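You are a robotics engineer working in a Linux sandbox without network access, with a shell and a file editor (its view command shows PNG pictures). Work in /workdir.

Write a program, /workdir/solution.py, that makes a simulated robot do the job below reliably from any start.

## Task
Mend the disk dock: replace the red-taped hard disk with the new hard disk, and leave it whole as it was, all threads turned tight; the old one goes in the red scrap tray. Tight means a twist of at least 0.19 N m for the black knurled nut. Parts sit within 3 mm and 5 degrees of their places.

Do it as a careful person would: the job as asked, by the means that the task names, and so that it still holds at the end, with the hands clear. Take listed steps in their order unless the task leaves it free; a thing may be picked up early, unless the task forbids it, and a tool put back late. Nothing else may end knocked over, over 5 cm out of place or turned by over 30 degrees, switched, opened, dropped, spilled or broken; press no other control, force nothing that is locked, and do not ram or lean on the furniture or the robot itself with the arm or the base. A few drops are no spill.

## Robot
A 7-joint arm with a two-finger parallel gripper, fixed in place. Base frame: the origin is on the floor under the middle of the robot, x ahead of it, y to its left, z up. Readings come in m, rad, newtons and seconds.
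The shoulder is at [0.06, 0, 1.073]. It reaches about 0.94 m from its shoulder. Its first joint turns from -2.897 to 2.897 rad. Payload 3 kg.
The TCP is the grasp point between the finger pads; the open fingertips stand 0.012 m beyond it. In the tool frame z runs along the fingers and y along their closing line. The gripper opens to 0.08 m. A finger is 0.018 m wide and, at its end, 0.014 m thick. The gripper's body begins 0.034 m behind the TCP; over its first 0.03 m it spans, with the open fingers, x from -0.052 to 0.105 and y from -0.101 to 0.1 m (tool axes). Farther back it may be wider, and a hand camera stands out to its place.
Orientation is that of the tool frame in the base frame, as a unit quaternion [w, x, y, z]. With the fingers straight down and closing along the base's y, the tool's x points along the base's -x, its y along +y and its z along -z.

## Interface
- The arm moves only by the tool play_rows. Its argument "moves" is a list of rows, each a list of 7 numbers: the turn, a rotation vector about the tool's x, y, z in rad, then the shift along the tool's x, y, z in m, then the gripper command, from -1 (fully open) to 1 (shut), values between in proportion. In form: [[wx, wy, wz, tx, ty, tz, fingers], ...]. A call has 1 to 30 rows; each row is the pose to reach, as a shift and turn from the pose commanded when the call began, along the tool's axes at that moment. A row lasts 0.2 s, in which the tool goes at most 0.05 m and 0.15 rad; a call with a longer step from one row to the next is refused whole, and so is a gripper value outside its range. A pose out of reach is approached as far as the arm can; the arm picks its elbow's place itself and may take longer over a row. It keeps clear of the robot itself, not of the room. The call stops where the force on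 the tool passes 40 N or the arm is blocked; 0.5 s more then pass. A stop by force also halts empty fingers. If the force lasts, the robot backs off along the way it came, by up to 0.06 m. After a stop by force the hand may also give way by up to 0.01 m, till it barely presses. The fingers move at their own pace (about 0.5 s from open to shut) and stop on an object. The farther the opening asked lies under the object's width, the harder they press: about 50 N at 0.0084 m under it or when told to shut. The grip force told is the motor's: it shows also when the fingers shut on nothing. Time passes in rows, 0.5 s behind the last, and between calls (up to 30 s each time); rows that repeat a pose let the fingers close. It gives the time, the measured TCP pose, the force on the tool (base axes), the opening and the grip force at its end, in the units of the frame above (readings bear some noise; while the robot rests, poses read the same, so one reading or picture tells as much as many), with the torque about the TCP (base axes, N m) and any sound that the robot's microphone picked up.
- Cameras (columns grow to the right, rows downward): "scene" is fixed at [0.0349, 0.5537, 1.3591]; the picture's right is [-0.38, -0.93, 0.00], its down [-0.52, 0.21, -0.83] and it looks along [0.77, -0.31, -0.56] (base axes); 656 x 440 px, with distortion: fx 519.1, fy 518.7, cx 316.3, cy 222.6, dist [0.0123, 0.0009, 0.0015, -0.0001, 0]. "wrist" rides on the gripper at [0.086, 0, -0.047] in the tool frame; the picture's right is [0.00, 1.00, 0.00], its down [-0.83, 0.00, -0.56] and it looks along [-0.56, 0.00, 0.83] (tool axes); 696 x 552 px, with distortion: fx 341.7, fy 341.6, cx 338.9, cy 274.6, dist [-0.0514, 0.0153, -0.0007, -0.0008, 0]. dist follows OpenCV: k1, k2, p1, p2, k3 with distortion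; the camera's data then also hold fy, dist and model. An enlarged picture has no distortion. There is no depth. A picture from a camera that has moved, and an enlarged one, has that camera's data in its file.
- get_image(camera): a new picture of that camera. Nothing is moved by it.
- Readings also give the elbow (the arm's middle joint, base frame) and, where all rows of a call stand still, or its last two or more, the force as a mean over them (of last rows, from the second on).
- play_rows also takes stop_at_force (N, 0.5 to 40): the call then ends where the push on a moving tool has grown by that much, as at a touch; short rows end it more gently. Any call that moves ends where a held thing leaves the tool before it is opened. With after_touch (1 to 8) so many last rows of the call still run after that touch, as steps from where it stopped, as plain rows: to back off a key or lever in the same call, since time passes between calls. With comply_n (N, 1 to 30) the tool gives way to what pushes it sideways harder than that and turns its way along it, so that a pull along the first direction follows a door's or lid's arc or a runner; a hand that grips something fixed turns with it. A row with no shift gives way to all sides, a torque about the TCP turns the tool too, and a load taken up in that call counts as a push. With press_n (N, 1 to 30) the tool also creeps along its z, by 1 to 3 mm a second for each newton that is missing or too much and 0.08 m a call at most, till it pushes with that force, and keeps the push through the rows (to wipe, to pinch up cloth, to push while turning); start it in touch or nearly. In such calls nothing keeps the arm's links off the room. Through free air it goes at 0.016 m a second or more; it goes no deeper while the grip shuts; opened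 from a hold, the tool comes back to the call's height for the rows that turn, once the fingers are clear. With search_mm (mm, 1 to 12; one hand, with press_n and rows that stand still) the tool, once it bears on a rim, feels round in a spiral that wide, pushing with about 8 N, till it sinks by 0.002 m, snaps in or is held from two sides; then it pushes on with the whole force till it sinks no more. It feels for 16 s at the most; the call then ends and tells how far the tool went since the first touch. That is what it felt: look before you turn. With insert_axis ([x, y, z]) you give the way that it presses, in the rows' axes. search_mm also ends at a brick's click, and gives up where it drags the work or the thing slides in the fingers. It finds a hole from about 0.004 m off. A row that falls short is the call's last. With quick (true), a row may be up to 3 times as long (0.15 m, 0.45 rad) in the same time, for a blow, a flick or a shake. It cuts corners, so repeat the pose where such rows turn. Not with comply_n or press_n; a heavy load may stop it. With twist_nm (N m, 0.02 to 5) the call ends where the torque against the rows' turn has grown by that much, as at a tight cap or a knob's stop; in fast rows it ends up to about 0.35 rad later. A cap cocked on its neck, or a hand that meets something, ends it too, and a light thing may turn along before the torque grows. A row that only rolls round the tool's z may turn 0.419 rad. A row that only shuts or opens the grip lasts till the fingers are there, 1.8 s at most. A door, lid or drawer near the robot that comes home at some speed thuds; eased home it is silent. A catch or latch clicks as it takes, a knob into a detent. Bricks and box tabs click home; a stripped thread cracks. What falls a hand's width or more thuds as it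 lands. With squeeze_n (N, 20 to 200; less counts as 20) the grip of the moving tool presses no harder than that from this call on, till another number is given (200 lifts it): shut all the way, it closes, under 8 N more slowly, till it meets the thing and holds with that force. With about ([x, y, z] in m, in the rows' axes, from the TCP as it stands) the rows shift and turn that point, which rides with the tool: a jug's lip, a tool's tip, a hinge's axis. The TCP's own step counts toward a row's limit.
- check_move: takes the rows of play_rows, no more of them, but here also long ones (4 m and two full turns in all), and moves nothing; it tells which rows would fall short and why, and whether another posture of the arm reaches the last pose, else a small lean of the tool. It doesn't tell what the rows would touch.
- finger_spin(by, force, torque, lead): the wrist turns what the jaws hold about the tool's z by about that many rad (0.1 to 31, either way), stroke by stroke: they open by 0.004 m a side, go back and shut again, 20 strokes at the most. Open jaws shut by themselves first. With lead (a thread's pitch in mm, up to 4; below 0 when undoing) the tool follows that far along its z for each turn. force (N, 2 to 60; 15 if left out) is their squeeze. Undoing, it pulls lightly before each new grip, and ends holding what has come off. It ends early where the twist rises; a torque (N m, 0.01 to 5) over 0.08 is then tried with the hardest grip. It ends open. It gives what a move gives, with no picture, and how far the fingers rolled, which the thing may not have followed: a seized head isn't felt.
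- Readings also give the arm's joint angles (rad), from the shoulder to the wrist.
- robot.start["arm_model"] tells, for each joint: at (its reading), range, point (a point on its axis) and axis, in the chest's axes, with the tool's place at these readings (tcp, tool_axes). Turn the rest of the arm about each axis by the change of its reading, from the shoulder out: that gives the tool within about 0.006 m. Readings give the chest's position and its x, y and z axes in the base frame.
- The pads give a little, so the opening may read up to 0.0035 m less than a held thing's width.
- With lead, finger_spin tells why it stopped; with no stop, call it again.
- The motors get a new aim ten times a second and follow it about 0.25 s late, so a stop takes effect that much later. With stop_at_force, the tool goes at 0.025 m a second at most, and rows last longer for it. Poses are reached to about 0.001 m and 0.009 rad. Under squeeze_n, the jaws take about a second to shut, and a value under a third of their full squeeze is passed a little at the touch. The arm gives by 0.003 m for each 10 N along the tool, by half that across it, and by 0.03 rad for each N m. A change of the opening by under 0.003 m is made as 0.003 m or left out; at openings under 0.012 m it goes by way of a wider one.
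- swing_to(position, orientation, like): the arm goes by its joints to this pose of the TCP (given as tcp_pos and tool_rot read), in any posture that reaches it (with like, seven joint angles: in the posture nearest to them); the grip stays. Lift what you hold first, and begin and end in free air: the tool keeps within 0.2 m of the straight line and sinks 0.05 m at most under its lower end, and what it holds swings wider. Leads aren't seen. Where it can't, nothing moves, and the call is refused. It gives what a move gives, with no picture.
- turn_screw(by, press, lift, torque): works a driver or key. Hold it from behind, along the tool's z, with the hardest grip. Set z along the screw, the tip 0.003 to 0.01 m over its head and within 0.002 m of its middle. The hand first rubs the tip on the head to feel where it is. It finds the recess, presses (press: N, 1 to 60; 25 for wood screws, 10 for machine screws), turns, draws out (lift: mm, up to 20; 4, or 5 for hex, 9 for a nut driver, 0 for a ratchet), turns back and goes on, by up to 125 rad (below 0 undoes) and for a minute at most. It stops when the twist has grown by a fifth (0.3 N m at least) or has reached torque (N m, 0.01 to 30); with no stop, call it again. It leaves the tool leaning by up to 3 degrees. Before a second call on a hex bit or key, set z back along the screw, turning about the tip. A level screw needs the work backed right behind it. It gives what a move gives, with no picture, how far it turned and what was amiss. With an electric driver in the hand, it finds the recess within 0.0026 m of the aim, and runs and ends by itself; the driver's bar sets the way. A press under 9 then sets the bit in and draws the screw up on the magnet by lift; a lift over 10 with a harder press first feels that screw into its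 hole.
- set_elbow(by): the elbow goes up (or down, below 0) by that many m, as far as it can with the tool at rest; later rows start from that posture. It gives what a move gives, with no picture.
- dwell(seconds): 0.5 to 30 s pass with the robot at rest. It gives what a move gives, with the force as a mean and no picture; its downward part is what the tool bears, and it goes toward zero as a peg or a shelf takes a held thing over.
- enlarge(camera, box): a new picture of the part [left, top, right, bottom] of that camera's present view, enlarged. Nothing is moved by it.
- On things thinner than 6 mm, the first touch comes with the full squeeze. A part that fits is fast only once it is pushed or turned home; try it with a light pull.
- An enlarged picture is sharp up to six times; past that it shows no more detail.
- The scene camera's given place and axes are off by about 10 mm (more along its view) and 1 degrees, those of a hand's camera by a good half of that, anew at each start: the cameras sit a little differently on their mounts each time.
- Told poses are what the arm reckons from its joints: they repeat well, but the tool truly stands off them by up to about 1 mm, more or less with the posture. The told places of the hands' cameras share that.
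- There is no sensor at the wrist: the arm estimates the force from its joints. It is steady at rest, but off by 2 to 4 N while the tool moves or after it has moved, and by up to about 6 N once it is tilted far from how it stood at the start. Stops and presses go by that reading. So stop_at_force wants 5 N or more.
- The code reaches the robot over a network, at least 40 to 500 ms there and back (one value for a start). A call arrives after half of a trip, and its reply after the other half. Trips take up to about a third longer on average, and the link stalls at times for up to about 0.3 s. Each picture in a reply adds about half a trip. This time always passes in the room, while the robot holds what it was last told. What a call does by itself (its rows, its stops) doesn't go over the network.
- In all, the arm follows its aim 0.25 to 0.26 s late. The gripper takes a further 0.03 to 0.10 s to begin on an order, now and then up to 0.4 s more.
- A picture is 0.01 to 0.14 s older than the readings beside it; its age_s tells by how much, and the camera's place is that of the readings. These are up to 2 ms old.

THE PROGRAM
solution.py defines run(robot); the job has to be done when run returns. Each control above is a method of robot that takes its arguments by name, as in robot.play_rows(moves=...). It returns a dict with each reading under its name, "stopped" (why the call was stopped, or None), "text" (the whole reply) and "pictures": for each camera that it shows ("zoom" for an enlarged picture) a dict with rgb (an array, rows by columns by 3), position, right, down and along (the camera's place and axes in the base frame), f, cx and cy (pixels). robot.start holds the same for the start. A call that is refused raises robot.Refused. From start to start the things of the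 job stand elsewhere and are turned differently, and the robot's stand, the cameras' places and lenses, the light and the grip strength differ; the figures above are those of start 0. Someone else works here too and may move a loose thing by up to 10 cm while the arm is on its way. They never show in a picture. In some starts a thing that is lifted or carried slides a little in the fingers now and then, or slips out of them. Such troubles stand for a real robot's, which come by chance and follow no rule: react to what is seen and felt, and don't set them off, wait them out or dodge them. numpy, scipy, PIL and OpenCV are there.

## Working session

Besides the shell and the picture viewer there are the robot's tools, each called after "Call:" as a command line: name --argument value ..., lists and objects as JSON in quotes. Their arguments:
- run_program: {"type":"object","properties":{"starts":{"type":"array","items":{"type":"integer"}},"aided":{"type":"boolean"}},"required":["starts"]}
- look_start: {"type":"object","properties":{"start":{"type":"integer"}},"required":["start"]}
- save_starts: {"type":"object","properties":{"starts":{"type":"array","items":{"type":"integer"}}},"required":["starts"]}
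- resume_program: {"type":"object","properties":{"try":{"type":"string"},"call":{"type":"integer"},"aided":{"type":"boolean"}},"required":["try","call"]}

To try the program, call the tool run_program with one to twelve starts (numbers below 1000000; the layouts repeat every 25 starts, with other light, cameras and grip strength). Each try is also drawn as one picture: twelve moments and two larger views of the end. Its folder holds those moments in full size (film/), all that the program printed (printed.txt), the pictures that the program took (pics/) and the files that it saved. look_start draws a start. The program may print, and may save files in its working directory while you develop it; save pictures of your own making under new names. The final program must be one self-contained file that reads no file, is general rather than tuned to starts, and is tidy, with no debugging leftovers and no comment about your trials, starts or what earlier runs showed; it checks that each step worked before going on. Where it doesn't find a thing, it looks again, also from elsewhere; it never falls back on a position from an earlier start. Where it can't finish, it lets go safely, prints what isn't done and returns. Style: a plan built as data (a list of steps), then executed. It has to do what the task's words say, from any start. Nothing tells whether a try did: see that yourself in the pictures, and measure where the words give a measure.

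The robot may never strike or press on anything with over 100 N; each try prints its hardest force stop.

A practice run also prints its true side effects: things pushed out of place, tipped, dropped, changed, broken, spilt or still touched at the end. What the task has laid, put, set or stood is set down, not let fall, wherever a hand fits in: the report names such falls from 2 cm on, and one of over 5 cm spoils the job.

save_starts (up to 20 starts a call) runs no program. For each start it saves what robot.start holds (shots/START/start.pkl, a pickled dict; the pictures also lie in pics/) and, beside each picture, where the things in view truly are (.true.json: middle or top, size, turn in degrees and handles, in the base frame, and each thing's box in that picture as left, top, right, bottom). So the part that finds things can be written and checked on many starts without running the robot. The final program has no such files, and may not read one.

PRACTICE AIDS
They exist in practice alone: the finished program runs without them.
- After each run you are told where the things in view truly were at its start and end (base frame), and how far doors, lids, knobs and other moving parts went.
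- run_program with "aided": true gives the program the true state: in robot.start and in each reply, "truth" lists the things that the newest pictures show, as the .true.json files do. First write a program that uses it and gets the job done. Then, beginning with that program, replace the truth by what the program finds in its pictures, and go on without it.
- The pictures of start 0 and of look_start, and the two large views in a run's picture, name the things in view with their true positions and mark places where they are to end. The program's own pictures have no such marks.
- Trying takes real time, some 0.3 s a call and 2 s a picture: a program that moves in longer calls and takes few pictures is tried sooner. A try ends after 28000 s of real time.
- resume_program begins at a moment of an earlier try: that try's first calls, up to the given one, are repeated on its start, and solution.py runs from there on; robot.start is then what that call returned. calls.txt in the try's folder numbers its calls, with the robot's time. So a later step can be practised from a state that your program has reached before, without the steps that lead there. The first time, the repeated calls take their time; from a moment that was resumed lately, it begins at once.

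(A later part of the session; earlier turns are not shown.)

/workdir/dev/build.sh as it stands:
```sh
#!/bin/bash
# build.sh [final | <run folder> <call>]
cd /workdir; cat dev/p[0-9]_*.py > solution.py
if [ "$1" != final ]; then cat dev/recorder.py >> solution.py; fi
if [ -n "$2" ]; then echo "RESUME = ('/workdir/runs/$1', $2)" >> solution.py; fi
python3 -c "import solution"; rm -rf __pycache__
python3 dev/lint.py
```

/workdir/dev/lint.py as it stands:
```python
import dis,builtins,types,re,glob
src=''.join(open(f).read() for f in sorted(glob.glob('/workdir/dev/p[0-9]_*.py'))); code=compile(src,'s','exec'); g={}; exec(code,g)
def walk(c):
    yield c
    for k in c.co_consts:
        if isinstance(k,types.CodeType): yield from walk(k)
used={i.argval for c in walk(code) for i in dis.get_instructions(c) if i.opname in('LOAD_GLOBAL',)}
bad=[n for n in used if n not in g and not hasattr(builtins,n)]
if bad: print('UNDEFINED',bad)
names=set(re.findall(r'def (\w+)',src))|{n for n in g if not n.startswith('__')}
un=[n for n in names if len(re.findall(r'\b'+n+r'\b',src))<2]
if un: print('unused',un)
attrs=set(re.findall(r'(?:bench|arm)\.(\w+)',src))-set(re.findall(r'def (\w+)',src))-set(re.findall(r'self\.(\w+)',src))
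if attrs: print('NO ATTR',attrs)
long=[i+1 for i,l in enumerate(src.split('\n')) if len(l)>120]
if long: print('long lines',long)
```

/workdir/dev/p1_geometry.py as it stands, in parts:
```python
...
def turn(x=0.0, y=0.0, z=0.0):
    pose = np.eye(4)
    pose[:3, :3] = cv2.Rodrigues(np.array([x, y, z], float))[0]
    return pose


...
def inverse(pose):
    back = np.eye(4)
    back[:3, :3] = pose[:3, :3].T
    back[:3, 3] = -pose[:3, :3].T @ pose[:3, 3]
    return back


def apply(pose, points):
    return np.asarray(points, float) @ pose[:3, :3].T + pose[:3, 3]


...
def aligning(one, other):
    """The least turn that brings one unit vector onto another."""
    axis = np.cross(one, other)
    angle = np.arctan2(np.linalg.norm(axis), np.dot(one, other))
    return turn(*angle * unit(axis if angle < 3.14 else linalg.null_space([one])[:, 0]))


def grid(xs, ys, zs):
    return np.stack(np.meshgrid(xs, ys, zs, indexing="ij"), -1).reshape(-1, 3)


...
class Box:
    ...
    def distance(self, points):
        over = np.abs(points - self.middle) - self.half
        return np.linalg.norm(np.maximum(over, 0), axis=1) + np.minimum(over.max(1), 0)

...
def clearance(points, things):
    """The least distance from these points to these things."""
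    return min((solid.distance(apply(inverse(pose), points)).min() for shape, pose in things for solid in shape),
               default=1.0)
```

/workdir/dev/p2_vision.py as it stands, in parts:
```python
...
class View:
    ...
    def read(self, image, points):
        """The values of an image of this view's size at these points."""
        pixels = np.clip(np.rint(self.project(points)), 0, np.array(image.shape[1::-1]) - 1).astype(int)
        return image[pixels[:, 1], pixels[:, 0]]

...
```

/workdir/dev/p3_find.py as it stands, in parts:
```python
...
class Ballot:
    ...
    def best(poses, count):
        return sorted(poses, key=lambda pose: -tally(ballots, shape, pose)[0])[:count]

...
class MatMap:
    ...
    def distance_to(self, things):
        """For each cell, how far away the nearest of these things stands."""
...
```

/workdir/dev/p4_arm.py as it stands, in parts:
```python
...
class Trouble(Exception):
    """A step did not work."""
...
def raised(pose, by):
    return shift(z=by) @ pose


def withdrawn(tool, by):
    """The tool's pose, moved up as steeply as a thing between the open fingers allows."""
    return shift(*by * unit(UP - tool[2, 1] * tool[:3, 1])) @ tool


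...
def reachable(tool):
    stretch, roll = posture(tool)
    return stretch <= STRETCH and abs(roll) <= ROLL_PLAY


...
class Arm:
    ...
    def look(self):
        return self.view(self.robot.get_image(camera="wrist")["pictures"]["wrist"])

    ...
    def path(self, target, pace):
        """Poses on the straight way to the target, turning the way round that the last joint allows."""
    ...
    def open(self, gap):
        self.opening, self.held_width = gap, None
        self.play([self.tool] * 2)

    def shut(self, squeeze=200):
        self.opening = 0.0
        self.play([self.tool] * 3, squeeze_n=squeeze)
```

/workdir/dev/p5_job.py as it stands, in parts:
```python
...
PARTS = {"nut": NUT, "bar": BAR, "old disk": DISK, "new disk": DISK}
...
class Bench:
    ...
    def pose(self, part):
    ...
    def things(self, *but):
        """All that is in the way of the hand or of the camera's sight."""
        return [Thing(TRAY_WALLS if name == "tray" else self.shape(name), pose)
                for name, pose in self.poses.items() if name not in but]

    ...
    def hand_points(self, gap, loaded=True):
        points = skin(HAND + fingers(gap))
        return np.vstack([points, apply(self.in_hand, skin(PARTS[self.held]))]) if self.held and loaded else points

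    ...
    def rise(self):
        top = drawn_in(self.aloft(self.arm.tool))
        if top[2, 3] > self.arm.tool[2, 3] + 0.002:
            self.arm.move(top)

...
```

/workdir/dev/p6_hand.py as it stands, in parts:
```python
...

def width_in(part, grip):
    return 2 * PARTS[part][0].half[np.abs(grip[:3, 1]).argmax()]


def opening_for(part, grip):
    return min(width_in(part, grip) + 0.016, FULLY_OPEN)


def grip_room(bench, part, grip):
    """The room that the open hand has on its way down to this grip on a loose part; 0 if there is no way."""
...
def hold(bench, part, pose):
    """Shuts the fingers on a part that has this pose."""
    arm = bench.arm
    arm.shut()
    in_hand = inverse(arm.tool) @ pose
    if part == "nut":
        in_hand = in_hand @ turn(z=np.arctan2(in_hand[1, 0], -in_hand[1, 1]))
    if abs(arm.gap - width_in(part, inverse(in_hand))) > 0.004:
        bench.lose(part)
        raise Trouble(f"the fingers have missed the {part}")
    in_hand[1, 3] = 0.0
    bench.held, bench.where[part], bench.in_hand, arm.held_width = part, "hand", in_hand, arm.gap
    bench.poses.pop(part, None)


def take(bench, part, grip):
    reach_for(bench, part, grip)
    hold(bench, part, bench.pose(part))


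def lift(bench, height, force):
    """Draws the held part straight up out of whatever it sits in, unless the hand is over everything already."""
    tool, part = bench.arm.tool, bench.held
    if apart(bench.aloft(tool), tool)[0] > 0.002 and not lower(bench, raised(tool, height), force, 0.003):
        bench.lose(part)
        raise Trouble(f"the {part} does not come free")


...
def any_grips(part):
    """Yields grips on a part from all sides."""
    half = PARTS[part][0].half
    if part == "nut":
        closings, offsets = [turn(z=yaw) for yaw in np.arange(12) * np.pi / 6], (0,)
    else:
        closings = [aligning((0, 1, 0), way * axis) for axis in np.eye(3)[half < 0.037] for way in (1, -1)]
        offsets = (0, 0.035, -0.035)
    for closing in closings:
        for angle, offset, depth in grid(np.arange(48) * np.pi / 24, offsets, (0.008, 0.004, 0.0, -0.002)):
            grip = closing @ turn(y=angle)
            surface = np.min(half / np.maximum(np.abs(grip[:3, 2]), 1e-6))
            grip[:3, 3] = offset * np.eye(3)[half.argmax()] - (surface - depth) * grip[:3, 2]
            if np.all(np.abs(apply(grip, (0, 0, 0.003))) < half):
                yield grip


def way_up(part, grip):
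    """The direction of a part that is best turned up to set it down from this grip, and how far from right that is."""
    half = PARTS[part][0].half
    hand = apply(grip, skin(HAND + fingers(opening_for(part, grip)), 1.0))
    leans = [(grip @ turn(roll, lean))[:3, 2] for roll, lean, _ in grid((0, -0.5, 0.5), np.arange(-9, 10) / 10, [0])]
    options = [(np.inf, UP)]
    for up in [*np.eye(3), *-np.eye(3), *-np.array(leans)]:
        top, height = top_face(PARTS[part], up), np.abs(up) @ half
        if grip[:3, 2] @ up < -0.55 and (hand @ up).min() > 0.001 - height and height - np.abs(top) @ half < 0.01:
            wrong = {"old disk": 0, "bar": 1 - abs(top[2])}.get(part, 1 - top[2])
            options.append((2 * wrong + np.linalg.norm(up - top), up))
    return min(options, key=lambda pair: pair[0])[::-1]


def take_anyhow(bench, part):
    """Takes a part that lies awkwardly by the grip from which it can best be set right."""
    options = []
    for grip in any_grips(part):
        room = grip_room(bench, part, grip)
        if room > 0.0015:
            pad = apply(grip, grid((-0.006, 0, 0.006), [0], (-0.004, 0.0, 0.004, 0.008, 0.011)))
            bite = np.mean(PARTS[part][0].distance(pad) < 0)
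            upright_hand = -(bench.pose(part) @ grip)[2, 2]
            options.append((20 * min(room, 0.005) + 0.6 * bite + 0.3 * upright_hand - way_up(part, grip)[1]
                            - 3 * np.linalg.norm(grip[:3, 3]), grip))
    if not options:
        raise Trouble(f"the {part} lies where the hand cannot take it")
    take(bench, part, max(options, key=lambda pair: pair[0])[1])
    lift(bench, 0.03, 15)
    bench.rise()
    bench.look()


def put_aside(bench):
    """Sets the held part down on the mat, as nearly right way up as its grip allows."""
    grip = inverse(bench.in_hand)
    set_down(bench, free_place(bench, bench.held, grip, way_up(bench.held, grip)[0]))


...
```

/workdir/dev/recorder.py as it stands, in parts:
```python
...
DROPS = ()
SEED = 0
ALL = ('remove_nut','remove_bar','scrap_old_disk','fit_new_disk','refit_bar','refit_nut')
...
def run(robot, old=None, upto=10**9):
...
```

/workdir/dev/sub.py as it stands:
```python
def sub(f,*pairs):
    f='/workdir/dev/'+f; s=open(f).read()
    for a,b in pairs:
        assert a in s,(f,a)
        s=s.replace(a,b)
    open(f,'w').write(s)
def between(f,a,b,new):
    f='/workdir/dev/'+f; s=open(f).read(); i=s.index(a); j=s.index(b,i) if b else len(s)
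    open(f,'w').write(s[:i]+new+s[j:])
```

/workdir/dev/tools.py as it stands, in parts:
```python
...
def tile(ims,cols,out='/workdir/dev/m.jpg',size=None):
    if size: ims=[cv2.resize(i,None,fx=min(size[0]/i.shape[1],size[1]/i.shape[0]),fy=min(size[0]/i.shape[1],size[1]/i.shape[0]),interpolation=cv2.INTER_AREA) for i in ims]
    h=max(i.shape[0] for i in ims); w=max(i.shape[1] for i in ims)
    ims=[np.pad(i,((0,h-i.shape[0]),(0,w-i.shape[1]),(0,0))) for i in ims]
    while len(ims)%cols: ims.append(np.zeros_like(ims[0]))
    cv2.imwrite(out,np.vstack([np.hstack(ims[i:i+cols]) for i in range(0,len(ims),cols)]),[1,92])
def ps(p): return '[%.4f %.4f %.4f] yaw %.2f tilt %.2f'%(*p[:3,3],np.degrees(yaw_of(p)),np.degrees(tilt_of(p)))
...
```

View /workdir/dev/m.jpg

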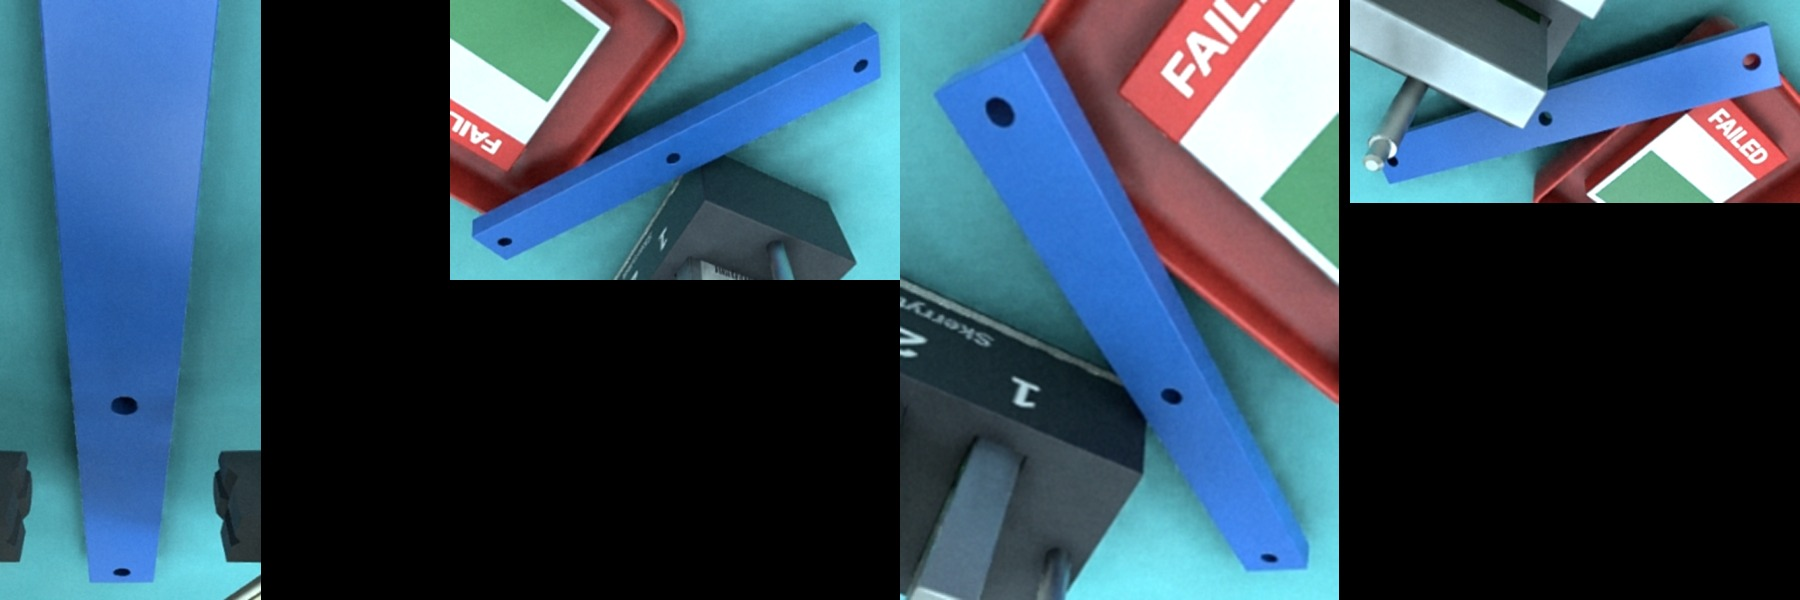

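```bash
cd /workdir
cat > /tmp/e.py <<'E'
import sys; sys.path.insert(0,'/workdir/dev')
from sub import *
sub('p6_hand.py',('offsets = (0, 0.035, -0.035)','offsets = [offset for offset in np.arange(-3, 4) * 0.032 if abs(offset) < half.max()]'))
E
python3 /tmp/e.py; cat > /tmp/a.py <<'E'
exec(open('/workdir/dev/tools.py').read())
import time
rec=run(None,'/workdir/runs/022_start23',212); b=rec.bench
pr(rec.lines[-4:])
t=time.time(); o=[]
for g in any_grips('bar'):
    r=grip_room(b,'bar',g)
    if r>0: o.append((r,g))
pr(time.time()-t,len(o))
for r,g in sorted(o,key=lambda p:-p[0])[:12]: pr(round(r,4),g[:3,3],g[:3,2],way_up('bar',g))
E
python3 /tmp/a.py
```

```text
['212 get_image /workdir/runs/022_start23/pics/238_wrist.png', '   FOUND bar astray [0.0, 0.21, 0.91] [0.3226 0.6241 0.7654] y-54.0 t17.8 [0.14 0.27 0.95]', 'END OF RECORD', 'cpu 23.073822881']
3.1528453826904297 5
0.0054 [0.1081 0.     0.007 ] [-0.866  0.    -0.5  ] (array([1., 0., 0.]), np.float64(2.0))
0.0043 [0.1064 0.     0.006 ] [-0.866  0.    -0.5  ] (array([1., 0., 0.]), np.float64(2.0))
0.0025 [0.1029 0.     0.004 ] [-0.866  0.    -0.5  ] (array([1., 0., 0.]), np.float64(2.0))
0.001 [0.0995 0.     0.002 ] [-0.866  0.    -0.5  ] (array([1., 0., 0.]), np.float64(2.0))
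0.0003 [ 0.1034 -0.      0.0074] [-0.7071  0.     -0.7071] (array([1., 0., 0.]), np.float64(2.0))
```

```bash
cd /workdir; cat > /tmp/e.py <<'E'
import sys; sys.path.insert(0,'/workdir/dev')
from sub import *
between('p6_hand.py','def take_anyhow','def put_aside','''def awkward_grip(bench, part):
    """The grip from which a part that lies awkwardly can best be set right, or None."""
    for askew in ASKEW:
        options = []
        for grip in any_grips(part):
            room = grip_room(bench, part, grip @ askew)
            if room > 0.0015:
                pad = apply(grip, grid((-0.006, 0, 0.006), [0], (-0.004, 0.0, 0.004, 0.008, 0.011)))
                bite = np.mean(PARTS[part][0].distance(pad) < 0)
                upright_hand = -(bench.pose(part) @ grip)[2, 2]
                options.append((20 * min(room, 0.005) + 0.6 * bite + 0.3 * upright_hand - way_up(part, grip)[1]
                                - 3 * np.linalg.norm(grip[:3, 3]), grip @ askew))
        merit, grip = max(options, key=lambda pair: pair[0], default=(-np.inf, None))
        if merit > -np.inf:
            return grip
    return None


def take_anyhow(bench, part):
    grip = awkward_grip(bench, part)
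    if grip is None:
        raise Trouble(f"the {part} lies where the hand cannot take it")
    take(bench, part, grip)
    lift(bench, 0.03, 15)
    bench.rise()
    bench.look()


''')
sub('p6_hand.py',('''

def width_in(''','''# A part that the fingers take a little askew turns straight as they shut.
ASKEW = [turn(x=roll) @ turn(z=yaw) for yaw in (0, 0.25, -0.25) for roll in (0, 0.25, -0.25)]


def width_in('''),
('''    if abs(arm.gap - width_in(part, inverse(in_hand))) > 0.004:''','''    across = in_hand[:3, np.abs(in_hand[1, :3]).argmax()]
    in_hand = aligning(across * np.sign(across[1]), (0, 1, 0)) @ in_hand
    if abs(arm.gap - width_in(part, inverse(in_hand))) > 0.004:'''),
('''        if grip[:3, 2] @ up < -0.55 and (hand @ up).min() > 0.001 - height and height - np.abs(top) @ half < 0.01:
''','''        steady = height < min(np.abs(top) @ half + 0.01, 0.06)
        if steady and grip[:3, 2] @ up < -0.55 and (hand @ up).min() > 0.001 - height:
'''))
E
python3 /tmp/e.py; cat > /tmp/a.py <<'E'
exec(open('/workdir/dev/tools.py').read())
import time
rec=run(None,'/workdir/runs/022_start23',212); b=rec.bench
pr(rec.lines[-4:])
t=time.time(); g=awkward_grip(b,'bar')
pr(time.time()-t,g,grip_room(b,'bar',g),b.pose('bar')@g)
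E
python3 /tmp/a.py
```

```text
['212 get_image /workdir/runs/022_start23/pics/238_wrist.png', '   FOUND bar astray [0.0, 0.21, 0.91] [0.3226 0.6241 0.7654] y-54.0 t17.8 [0.14 0.27 0.95]', 'END OF RECORD', 'cpu 30.180940851000003']
8.49514365196228 [[ 0.9659  0.064   0.2508 -0.0661]
 [-0.     -0.9689  0.2474 -0.    ]
 [ 0.2588 -0.239  -0.9359  0.0079]
 [ 0.      0.      0.      1.    ]] 0.0043531469537416295 [[ 0.5971 -0.7722  0.2172  0.2852]
 [-0.7016 -0.634  -0.3254  0.6792]
 [ 0.389   0.0419 -0.9203  0.7632]
 [ 0.      0.      0.      1.    ]]
```

```bash
cd /workdir; grep -n "def awkward_grip" dev/p6_hand.py; dev/build.sh; echo "DROPS=ALL;SEED=1" >> solution.py
```

```text
186:def awkward_grip(bench, part):
```

Call:
run_program --starts '[0,3,4,6,9,13,15,19]' --aided true

```text
start 0: the program ran to its end; ended at 350 s after 100 calls; force stops 0; side effects: none; picture: runs/023_start0/film.png
truly, at the start (base frame, m): disk dock middle [0.737, 0.29, 0.807], turned -98.0 degrees; blue hold-down bar middle [0.737, 0.29, 0.861], turned -98.0 degrees; hard disk middle [0.746, 0.356, 0.804], turned -98.0 degrees; hard disk middle [0.804, 0.087, 0.796], turned -75.0 degrees; hard disk middle [0.734, 0.263, 0.804], turned -98.0 degrees; hard disk middle [0.728, 0.225, 0.804], turned -98.0 degrees; black knurled nut middle [0.737, 0.29, 0.876], turned -98.0 degrees; red-taped hard disk middle [0.741, 0.318, 0.804], turned -98.0 degrees; red scrap tray top [0.575, 0.452, 0.744], turned -45.0 degrees
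truly, at the end (base frame, m): disk dock middle [0.737, 0.29, 0.807], turned -98.0 degrees; blue hold-down bar middle [0.737, 0.291, 0.861], turned -98.0 degrees; hard disk middle [0.746, 0.356, 0.804], turned -98.0 degrees; hard disk middle [0.804, 0.087, 0.796], turned -75.0 degrees; hard disk middle [0.733, 0.263, 0.804], turned -98.0 degrees; hard disk middle [0.728, 0.225, 0.804], turned -98.0 degrees; black knurled nut middle [0.507, 0.335, 0.749], turned -70.0 degrees; red-taped hard disk middle [0.741, 0.318, 0.804], turned -98.0 degrees; red scrap tray top [0.575, 0.452, 0.744], turned -45.0 degrees; red scrap tray middle [0.575, 0.452, 0.755], turned -45.0 degrees; leaflet middle [0.971, 0.52, 0.873], turned -62.0 degrees
Trying to unscrew the nut and set it aside: it slipped out of the fingers.
Trying to unscrew the nut and set it aside: the nut is no longer where it was.
Trying to unscrew the nut and set it aside: there is no room on the mat for the bar.
Trying to unscrew the nut and set it aside: there is no room on the mat for the bar.
Trying to unscrew the nut and set it aside: there is no room on the mat for the bar.
Not done: unscrew the nut and set it aside; lift off the bar and set it aside; lay the red-taped disk in the scrap tray; push the new disk home in the free slot; put the bar back on its pins; screw the nut on tight; take the hand away and look the work over.

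start 3: the program ran to its end; ended at 362 s after 85 calls; force stops 0; side effects: none; picture: runs/023_start3/film.png
truly, at the start (base frame, m): disk dock middle [0.61, 0.381, 0.807], turned -30.0 degrees; blue hold-down bar middle [0.61, 0.381, 0.861], turned -30.0 degrees; hard disk middle [0.552, 0.414, 0.804], turned -30.0 degrees; hard disk middle [0.751, 0.251, 0.796], turned -60.0 degrees; hard disk middle [0.634, 0.368, 0.804], turned -30.0 degrees; hard disk middle [0.667, 0.349, 0.804], turned -30.0 degrees; black knurled nut middle [0.61, 0.381, 0.876], turned -30.0 degrees; red-taped hard disk middle [0.585, 0.395, 0.804], turned -30.0 degrees; red scrap tray top [0.433, 0.523, 0.744], turned -45.0 degrees; disk holder middle [0.751, 0.251, 0.756], turned -60.0 degrees
truly, at the end (base frame, m): disk dock middle [0.61, 0.381, 0.807], turned -30.0 degrees; blue hold-down bar middle [0.609, 0.381, 0.861], turned -30.0 degrees; hard disk middle [0.552, 0.414, 0.804], turned -30.0 degrees; hard disk middle [0.751, 0.251, 0.796], turned -60.0 degrees; hard disk middle [0.634, 0.368, 0.804], turned -30.0 degrees; hard disk middle [0.667, 0.349, 0.804], turned -30.0 degrees; black knurled nut middle [0.628, 0.439, 0.749], turned -10.0 degrees; red-taped hard disk middle [0.585, 0.395, 0.804], turned -30.0 degrees; red scrap tray top [0.433, 0.523, 0.744], turned -45.0 degrees; red scrap tray middle [0.433, 0.523, 0.755], turned -45.0 degrees; orange keycap middle [0.276, 0.672, 0.746], turned -45.0 degrees; white keycap middle [0.238, 0.634, 0.746], turned -45.0 degrees; leaflet middle [0.853, 0.481, 0.873], turned -49.0 degrees
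Trying to unscrew the nut and set it aside: it slipped out of the fingers.
Trying to unscrew the nut and set it aside: the nut lies where the hand cannot take it.
Trying to unscrew the nut and set it aside: the nut lies where the hand cannot take it.
Trying to unscrew the nut and set it aside: the nut lies where the hand cannot take it.
Trying to unscrew the nut and set it aside: the nut lies where the hand cannot take it.
Not done: unscrew the nut and set it aside; lift off the bar and set it aside; lay the red-taped disk in the scrap tray; push the new disk home in the free slot; put the bar back on its pins; screw the nut on tight; take the hand away and look the work over.

start 4: the program ran to its end; ended at 1141 s after 535 calls; force stops 1, the hardest at 40 N; side effects: disks disk1 was dropped, not set down; disks failed was dropped, not set down; disks bar was dropped, not set down; picture: runs/023_start4/film.png
truly, at the start (base frame, m): disk dock middle [0.61, 0.444, 0.807], turned -95.0 degrees; blue hold-down bar middle [0.61, 0.444, 0.861], turned -95.0 degrees; hard disk middle [0.616, 0.509, 0.804], turned -95.0 degrees; hard disk middle [0.735, 0.324, 0.796], turned -56.0 degrees; hard disk middle [0.608, 0.416, 0.804], turned -95.0 degrees; hard disk middle [0.605, 0.378, 0.804], turned -95.0 degrees; black knurled nut middle [0.61, 0.444, 0.876], turned -95.0 degrees; red-taped hard disk middle [0.613, 0.471, 0.804], turned -95.0 degrees; red scrap tray top [0.398, 0.558, 0.744], turned -45.0 degrees
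truly, at the end (base frame, m): disk dock middle [0.61, 0.443, 0.807], turned -94.0 degrees; blue hold-down bar middle [0.703, 0.236, 0.754], turned -137.0 degrees; hard disk middle [0.615, 0.509, 0.804], turned -94.0 degrees; hard disk middle [0.612, 0.471, 0.804], turned -94.0 degrees; hard disk middle [0.608, 0.416, 0.804], turned -94.0 degrees; hard disk middle [0.605, 0.378, 0.804], turned -94.0 degrees; black knurled nut middle [0.648, 0.219, 0.749], turned -111.0 degrees; red-taped hard disk middle [0.397, 0.558, 0.779], turned -135.0 degrees; red scrap tray top [0.398, 0.558, 0.744], turned -45.0 degrees; red scrap tray middle [0.398, 0.558, 0.755], turned -45.0 degrees; leaflet middle [0.811, 0.608, 0.873], turned -47.0 degrees
Trying to unscrew the nut and set it aside: it slipped out of the fingers.
Trying to lift off the bar and set it aside: it slipped out of the fingers.
Trying to lift off the bar and set it aside: the bar is no longer where it was.
Trying to lift off the bar and set it aside: it slipped out of the fingers.
Trying to lay the red-taped disk in the scrap tray: it slipped out of the fingers.
Trying to push the new disk home in the free slot: it slipped out of the fingers.
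Trying to put the bar back on its pins: it slipped out of the fingers.
Trying to put the bar back on its pins: the bar lies where the hand cannot take it.
Trying to put the bar back on its pins: the bar lies where the hand cannot take it.
Trying to put the bar back on its pins: the bar lies where the hand cannot take it.
Trying to put the bar back on its pins: the bar lies where the hand cannot take it.
Not done: put the bar back on its pins; screw the nut on tight; take the hand away and look the work over.

start 6: the program ran to its end; ended at 1068 s after 443 calls; force stops 0; side effects: none; picture: runs/023_start6/film.png
truly, at the start (base frame, m): disk dock middle [0.287, 0.665, 0.807], turned 45.0 degrees; blue hold-down bar middle [0.287, 0.665, 0.861], turned 45.0 degrees; hard disk middle [0.24, 0.618, 0.804], turned 45.0 degrees; hard disk middle [0.48, 0.746, 0.796], turned -6.0 degrees; hard disk middle [0.306, 0.685, 0.804], turned 45.0 degrees; hard disk middle [0.333, 0.712, 0.804], turned 45.0 degrees; black knurled nut middle [0.287, 0.665, 0.876], turned 45.0 degrees; red-taped hard disk middle [0.267, 0.645, 0.804], turned 45.0 degrees; red scrap tray top [0.037, 0.676, 0.744], turned 0.0 degrees
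truly, at the end (base frame, m): disk dock middle [0.287, 0.665, 0.807], turned 45.0 degrees; blue hold-down bar middle [0.287, 0.665, 0.861], turned 45.0 degrees; hard disk middle [0.24, 0.618, 0.804], turned 45.0 degrees; hard disk middle [0.267, 0.645, 0.804], turned 45.0 degrees; hard disk middle [0.306, 0.685, 0.804], turned 45.0 degrees; hard disk middle [0.333, 0.712, 0.804], turned 45.0 degrees; black knurled nut middle [0.287, 0.665, 0.876], turned 56.0 degrees; red-taped hard disk middle [0.035, 0.675, 0.751], turned -170.0 degrees; red scrap tray top [0.037, 0.676, 0.744], turned 0.0 degrees; red scrap tray middle [0.037, 0.676, 0.755], turned 0.0 degrees; leaflet middle [0.192, 0.993, 0.873], turned -8.0 degrees; orange keycap middle [-0.18, 0.671, 0.746], turned 0.0 degrees; white keycap middle [-0.18, 0.616, 0.746], turned 0.0 degrees
Trying to unscrew the nut and set it aside: it slipped out of the fingers.
Trying to lift off the bar and set it aside: it slipped out of the fingers.
Trying to lay the red-taped disk in the scrap tray: it slipped out of the fingers.
Trying to push the new disk home in the free slot: it slipped out of the fingers.
Trying to put the bar back on its pins: it slipped out of the fingers.
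Trying to put the bar back on its pins: the bar is no longer where it was.
Trying to screw the nut on tight: it slipped out of the fingers.
Done: the dock is mended and the old disk is in the scrap tray.

start 9: the program ran to its end; ended at 370 s after 118 calls; force stops 0; side effects: none; picture: runs/023_start9/film.png
truly, at the start (base frame, m): disk dock middle [0.615, 0.353, 0.807], turned -55.0 degrees; blue hold-down bar middle [0.615, 0.353, 0.861], turned -55.0 degrees; hard disk middle [0.577, 0.407, 0.804], turned -55.0 degrees; hard disk middle [0.85, 0.319, 0.796], turned -71.0 degrees; hard disk middle [0.631, 0.33, 0.804], turned -55.0 degrees; hard disk middle [0.653, 0.299, 0.804], turned -55.0 degrees; black knurled nut middle [0.615, 0.353, 0.876], turned -55.0 degrees; red-taped hard disk middle [0.599, 0.376, 0.804], turned -55.0 degrees; red scrap tray top [0.469, 0.558, 0.744], turned -45.0 degrees
truly, at the end (base frame, m): disk dock middle [0.615, 0.353, 0.807], turned -55.0 degrees; blue hold-down bar middle [0.723, 0.27, 0.754], turned -113.0 degrees; hard disk middle [0.577, 0.407, 0.804], turned -55.0 degrees; hard disk middle [0.85, 0.319, 0.796], turned -71.0 degrees; hard disk middle [0.631, 0.33, 0.804], turned -55.0 degrees; hard disk middle [0.653, 0.299, 0.804], turned -55.0 degrees; black knurled nut middle [0.414, 0.433, 0.749], turned 133.0 degrees; red-taped hard disk middle [0.599, 0.376, 0.804], turned -55.0 degrees; red scrap tray top [0.469, 0.558, 0.744], turned -45.0 degrees; red scrap tray middle [0.469, 0.558, 0.755], turned -45.0 degrees; leaflet middle [0.783, 0.669, 0.873], turned -62.0 degrees; white keycap middle [0.273, 0.669, 0.746], turned -45.0 degrees
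Trying to lift off the bar and set it aside: it slipped out of the fingers.
Trying to lift off the bar and set it aside: the bar lies where the hand cannot take it.
Trying to lift off the bar and set it aside: the bar lies where the hand cannot take it.
Trying to lift off the bar and set it aside: the bar lies where the hand cannot take it.
Trying to lift off the bar and set it aside: the bar lies where the hand cannot take it.
Not done: lift off the bar and set it aside; lay the red-taped disk in the scrap tray; push the new disk home in the free slot; put the bar back on its pins; screw the nut on tight; take the hand away and look the work over.

start 13: the program ran to its end; ended at 636 s after 239 calls; force stops 0; side effects: none; picture: runs/023_start13/film.png
truly, at the start (base frame, m): disk dock middle [0.331, 0.674, 0.807], turned -26.0 degrees; blue hold-down bar middle [0.331, 0.674, 0.861], turned -26.0 degrees; hard disk middle [0.271, 0.703, 0.804], turned -26.0 degrees; hard disk middle [0.532, 0.576, 0.796], turned -1.0 degrees; hard disk middle [0.356, 0.662, 0.804], turned -26.0 degrees; hard disk middle [0.39, 0.646, 0.804], turned -26.0 degrees; black knurled nut middle [0.331, 0.674, 0.876], turned -26.0 degrees; red-taped hard disk middle [0.306, 0.687, 0.804], turned -26.0 degrees; red scrap tray top [0.087, 0.676, 0.744], turned 0.0 degrees
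truly, at the end (base frame, m): disk dock middle [0.331, 0.675, 0.807], turned -26.0 degrees; blue hold-down bar middle [0.188, 0.544, 0.746], turned -180.0 degrees; hard disk middle [0.271, 0.703, 0.804], turned -26.0 degrees; hard disk middle [0.532, 0.576, 0.796], turned -1.0 degrees; hard disk middle [0.356, 0.662, 0.804], turned -26.0 degrees; hard disk middle [0.39, 0.646, 0.804], turned -26.0 degrees; black knurled nut middle [0.361, 0.524, 0.749], turned 55.0 degrees; red-taped hard disk middle [0.306, 0.687, 0.804], turned -26.0 degrees; red scrap tray top [0.087, 0.676, 0.744], turned 0.0 degrees; red scrap tray middle [0.087, 0.676, 0.755], turned 0.0 degrees; white keycap middle [-0.13, 0.616, 0.746], turned 0.0 degrees; orange keycap middle [-0.13, 0.671, 0.746], turned 0.0 degrees; disk holder middle [0.532, 0.576, 0.756], turned -1.0 degrees; red keycap middle [-0.18, 0.616, 0.746], turned 0.0 degrees; green keycap middle [-0.18, 0.671, 0.746], turned 0.0 degrees; black volume knob middle [-0.15, 0.766, 0.748], turned 0.0 degrees
Trying to unscrew the nut and set it aside: it slipped out of the fingers.
Trying to lift off the bar and set it aside: it slipped out of the fingers.
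Trying to lift off the bar and set it aside: there is no room on the mat for the bar.
Trying to lift off the bar and set it aside: there is no room on the mat for the bar.
Trying to lift off the bar and set it aside: there is no room on the mat for the bar.
Trying to lift off the bar and set it aside: there is no room on the mat for the bar.
Not done: lift off the bar and set it aside; lay the red-taped disk in the scrap tray; push the new disk home in the free slot; put the bar back on its pins; screw the nut on tight; take the hand away and look the work over.

start 15: the program ran to its end; ended at 579 s after 248 calls; force stops 0; side effects: none; picture: runs/023_start15/film.png
truly, at the start (base frame, m): disk dock middle [0.261, 0.671, 0.807], turned 31.0 degrees; blue hold-down bar middle [0.261, 0.671, 0.861], turned 31.0 degrees; hard disk middle [0.205, 0.637, 0.804], turned 31.0 degrees; hard disk middle [0.454, 0.707, 0.796], turned 19.0 degrees; hard disk middle [0.286, 0.685, 0.804], turned 31.0 degrees; hard disk middle [0.318, 0.704, 0.804], turned 31.0 degrees; black knurled nut middle [0.261, 0.671, 0.876], turned 31.0 degrees; red-taped hard disk middle [0.237, 0.657, 0.804], turned 31.0 degrees; red scrap tray top [0.037, 0.726, 0.744], turned 0.0 degrees; disk holder middle [0.454, 0.707, 0.756], turned 19.0 degrees
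truly, at the end (base frame, m): disk dock middle [0.261, 0.671, 0.807], turned 31.0 degrees; blue hold-down bar middle [0.042, 0.571, 0.746], turned -180.0 degrees; hard disk middle [0.205, 0.637, 0.804], turned 31.0 degrees; hard disk middle [0.454, 0.707, 0.796], turned 19.0 degrees; hard disk middle [0.286, 0.685, 0.804], turned 31.0 degrees; hard disk middle [0.318, 0.704, 0.804], turned 31.0 degrees; red-taped hard disk middle [0.237, 0.657, 0.804], turned 31.0 degrees; red scrap tray top [0.037, 0.726, 0.744], turned 0.0 degrees; red scrap tray middle [0.037, 0.726, 0.755], turned 0.0 degrees; white keycap middle [-0.18, 0.666, 0.746], turned 0.0 degrees; orange keycap middle [-0.18, 0.721, 0.746], turned 0.0 degrees; green keycap middle [-0.23, 0.721, 0.746], turned 0.0 degrees; black volume knob middle [-0.2, 0.816, 0.748], turned 0.0 degrees; black volume knob middle [-0.26, 0.816, 0.748], turned 0.0 degrees
Trying to unscrew the nut and set it aside: it slipped out of the fingers.
Trying to lift off the bar and set it aside: it slipped out of the fingers.
Trying to lift off the bar and set it aside: there is no room on the mat for the bar.
Trying to lift off the bar and set it aside: it slipped out of the fingers.
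Trying to lift off the bar and set it aside: there is no room on the mat for the bar.
Trying to lift off the bar and set it aside: there is no room on the mat for the bar.
Not done: lift off the bar and set it aside; lay the red-taped disk in the scrap tray; push the new disk home in the free slot; put the bar back on its pins; screw the nut on tight; take the hand away and look the work over.

start 19: the program ran to its end; ended at 1176 s after 521 calls; force stops 1, the hardest at 40 N; side effects: none; picture: runs/023_start19/film.png
truly, at the start (base frame, m): disk dock middle [0.678, 0.089, 0.807], turned -72.0 degrees; blue hold-down bar middle [0.678, 0.089, 0.861], turned -72.0 degrees; hard disk middle [0.658, 0.152, 0.804], turned -72.0 degrees; hard disk middle [0.775, -0.1, 0.796], turned -86.0 degrees; hard disk middle [0.687, 0.062, 0.804], turned -72.0 degrees; hard disk middle [0.699, 0.026, 0.804], turned -72.0 degrees; black knurled nut middle [0.678, 0.089, 0.876], turned -72.0 degrees; red-taped hard disk middle [0.67, 0.116, 0.804], turned -72.0 degrees; red scrap tray top [0.726, 0.313, 0.744], turned -90.0 degrees
truly, at the end (base frame, m): disk dock middle [0.678, 0.089, 0.807], turned -72.0 degrees; blue hold-down bar middle [0.678, 0.089, 0.861], turned -72.0 degrees; hard disk middle [0.658, 0.152, 0.804], turned -72.0 degrees; hard disk middle [0.67, 0.116, 0.804], turned -72.0 degrees; hard disk middle [0.687, 0.062, 0.804], turned -72.0 degrees; hard disk middle [0.699, 0.026, 0.804], turned -72.0 degrees; black knurled nut middle [0.678, 0.089, 0.876], turned 63.0 degrees; red-taped hard disk middle [0.726, 0.314, 0.751], turned 76.0 degrees; red scrap tray top [0.725, 0.313, 0.744], turned -90.0 degrees; red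 scrap tray middle [0.725, 0.313, 0.755], turned -90.0 degrees
Trying to unscrew the nut and set it aside: it slipped out of the fingers.
Trying to lift off the bar and set it aside: it slipped out of the fingers.
Trying to lay the red-taped disk in the scrap tray: it slipped out of the fingers.
Trying to push the new disk home in the free slot: it slipped out of the fingers.
Trying to put the bar back on its pins: it slipped out of the fingers.
Trying to put the bar back on its pins: the bar is no longer where it was.
Trying to screw the nut on tight: it slipped out of the fingers.
Done: the dock is mended and the old disk is in the scrap tray.
```

```bash
cd /workdir
cat > /tmp/a.py <<'E'
exec(open('/workdir/dev/tools.py').read())
import sys
from multiprocessing import Pool
def one(n):
    rec=run(None,f'/workdir/runs/023_start{n}'); b=rec.bench
    m=b.mat; im=np.zeros((241,241,3),np.uint8); im[m.whole]=60; im[m.bare]=(160,160,0); im[m.strange]=(0,0,255); im[m.distance_to(b.things())==0]=255
    return [np.clip(b.earlier_views[1].rgb[:,:,::-1]*1.3,0,255).astype(np.uint8), cv2.resize(im[30:-30,30:-30],None,fx=3,fy=3,interpolation=0)]
with Pool(6) as p: r=p.map(one,[0,13,15,3,4,9])
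tile(sum(r,[]),4,size=(450,360))
E
nproc; time python3 /tmp/a.py
```

```text
2
real	2m33.054s
user	4m35.499s
sys	0m2.060s
```

View /workdir/dev/m.jpg

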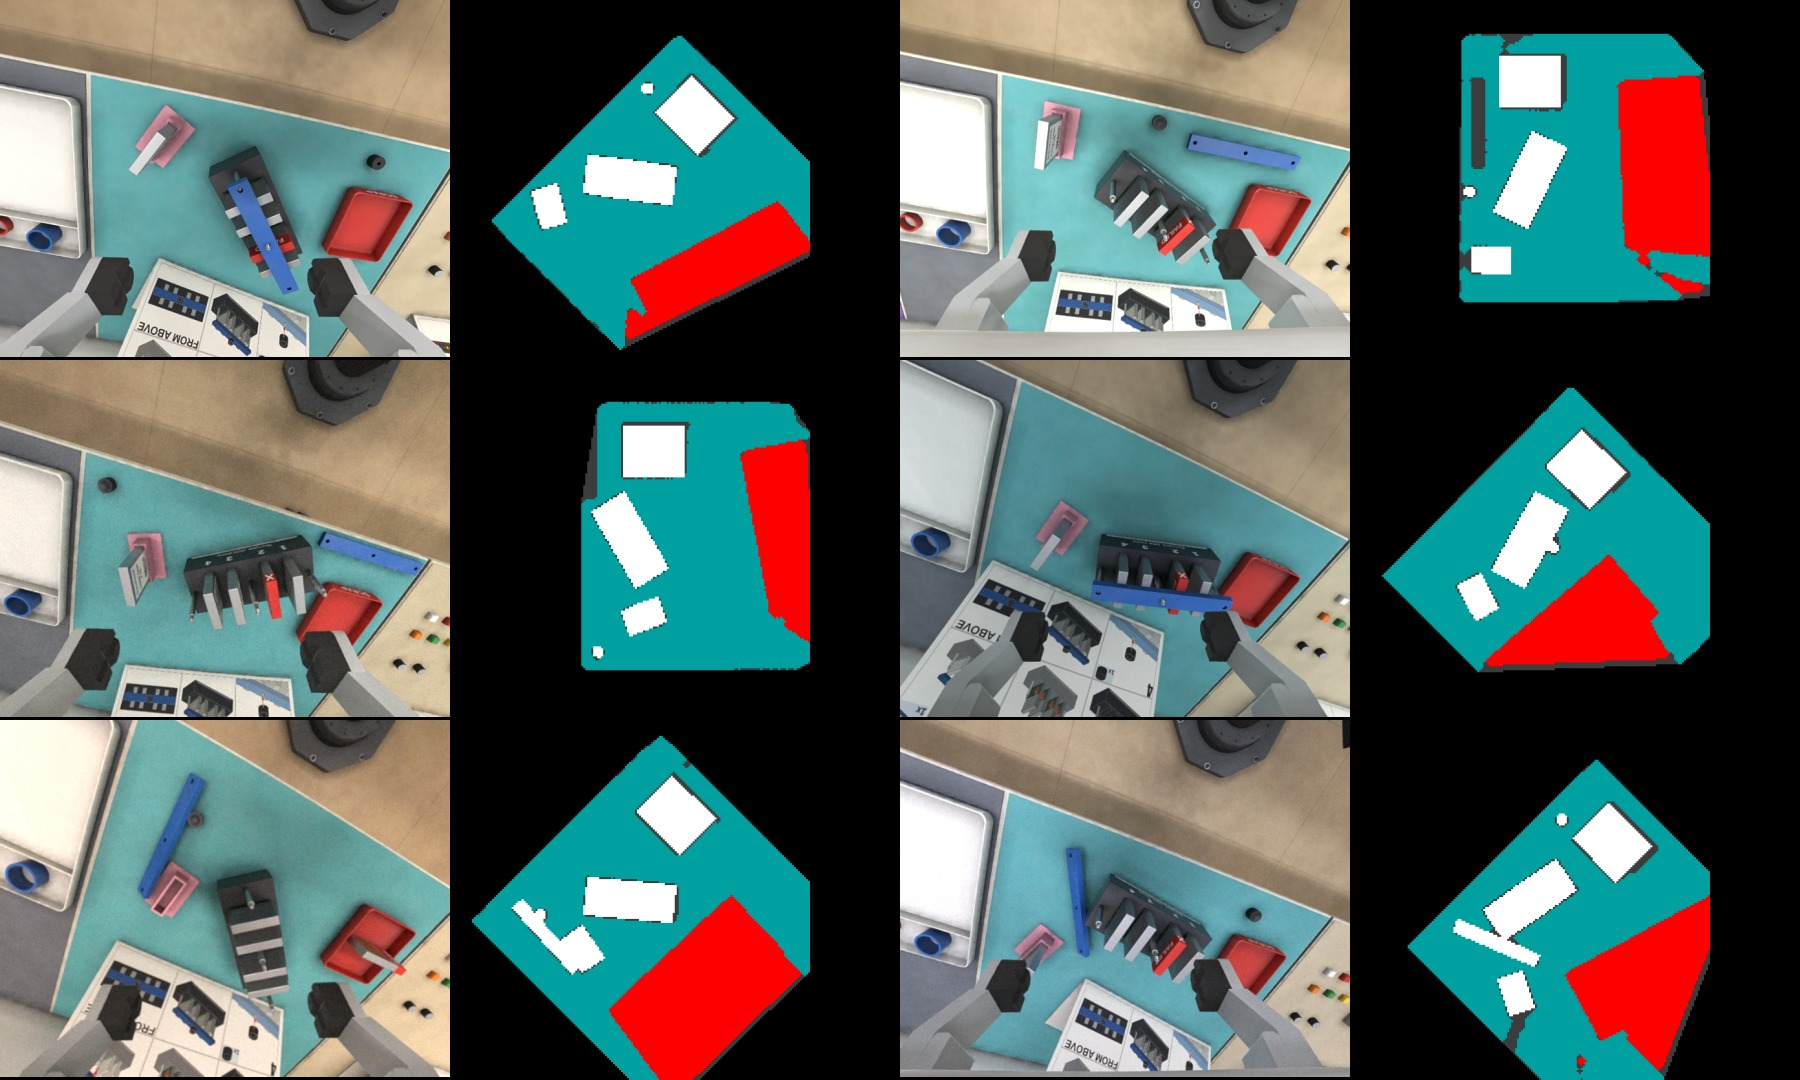

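```bash
cd /workdir; cat >> dev/tools.py <<'E'
import os
def state(name,upto=10**9):
    """cached Bench of a run (made with the code that ran it)"""
    f=f'/workdir/dev/cache/{name}_{upto}.pkl'; os.makedirs('/workdir/dev/cache',exist_ok=True)
    if not os.path.exists(f):
        rec=run(None,'/workdir/runs/'+name,upto); b=rec.bench; b.robot=b.arm.robot=None; b.close=rec.__dict__.get('views'); b.last=rec.__dict__.get('view'); pickle.dump(b,open(f,'wb'))
    return pickle.load(open(f,'rb'))
E
cat > /tmp/a.py <<'E'
exec(open('/workdir/dev/tools.py').read())
from multiprocessing import Pool
def one(n): state(f'023_start{n}')
with Pool(2) as p: r=p.map(one,[4,0,13,15,3,9],1)
from collections import Counter
for n,part in ((3,'nut'),(4,'bar'),(9,'bar')):
    b=state(f'023_start{n}'); pr(n,ps(b.pose(part)),b.pose(part)[2,:3]); c=Counter(); best=[]
    for g in any_grips(part):
        tool=b.pose(part)@g
        if tool[2,2]>-0.55: continue
        if not reachable(tool) or not reachable(raised(tool,0.04)): c['reach']+=1; continue
        pts=b.hand_points(opening_for(part,g),loaded=False)
        if apply(tool,pts)[:,2].min()<b.level+0.001: c['table']+=1; continue
        pts=np.vstack([apply(withdrawn(tool,h),pts) for h in (0,0.025,0.05)])
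        d={k:clearance(pts,[t]) for k,t in zip(b.poses,b.things())}; d['all']=b.room(pts)+1e-9; k=min(d,key=d.get); c[k]+=1; best.append((round(d[k],4),k,g[:3,3],round(way_up(part,g)[1],2)))
    pr(c,*sorted(best,key=lambda t:-t[0])[:4],sep='\n')
E
time python3 /tmp/a.py
```

```text
3 [0.6261 0.4400 0.7487] yaw -109.00 tilt 0.00 [0. 0. 1.]
Counter({'table': 268, 'reach': 259, 'dock': 191, 'all': 2})
(np.float64(-0.0056), 'dock', array([-0.0014,  0.    ,  0.011 ]), np.float64(0.0))
(np.float64(-0.006), 'dock', array([-0.0012,  0.    ,  0.009 ]), np.float64(0.0))
(np.float64(-0.0064), 'dock', array([ 0.   , -0.   ,  0.009]), np.float64(0.0))
(np.float64(-0.0064), 'dock', array([ 0.   , -0.   ,  0.011]), np.float64(0.0))
4 [0.7033 0.2362 0.7530] yaw -137.54 tilt 44.13 [-0.0023 -0.6963  0.7178]
Counter({'table': 715, 'reach': 517})
9 [0.7228 0.2671 0.7521] yaw -113.05 tilt 43.67 [-0.0009 -0.6905  0.7233]
Counter({'reach': 776, 'table': 344})
real	2m52.784s
user	5m8.773s
sys	0m2.141s
```

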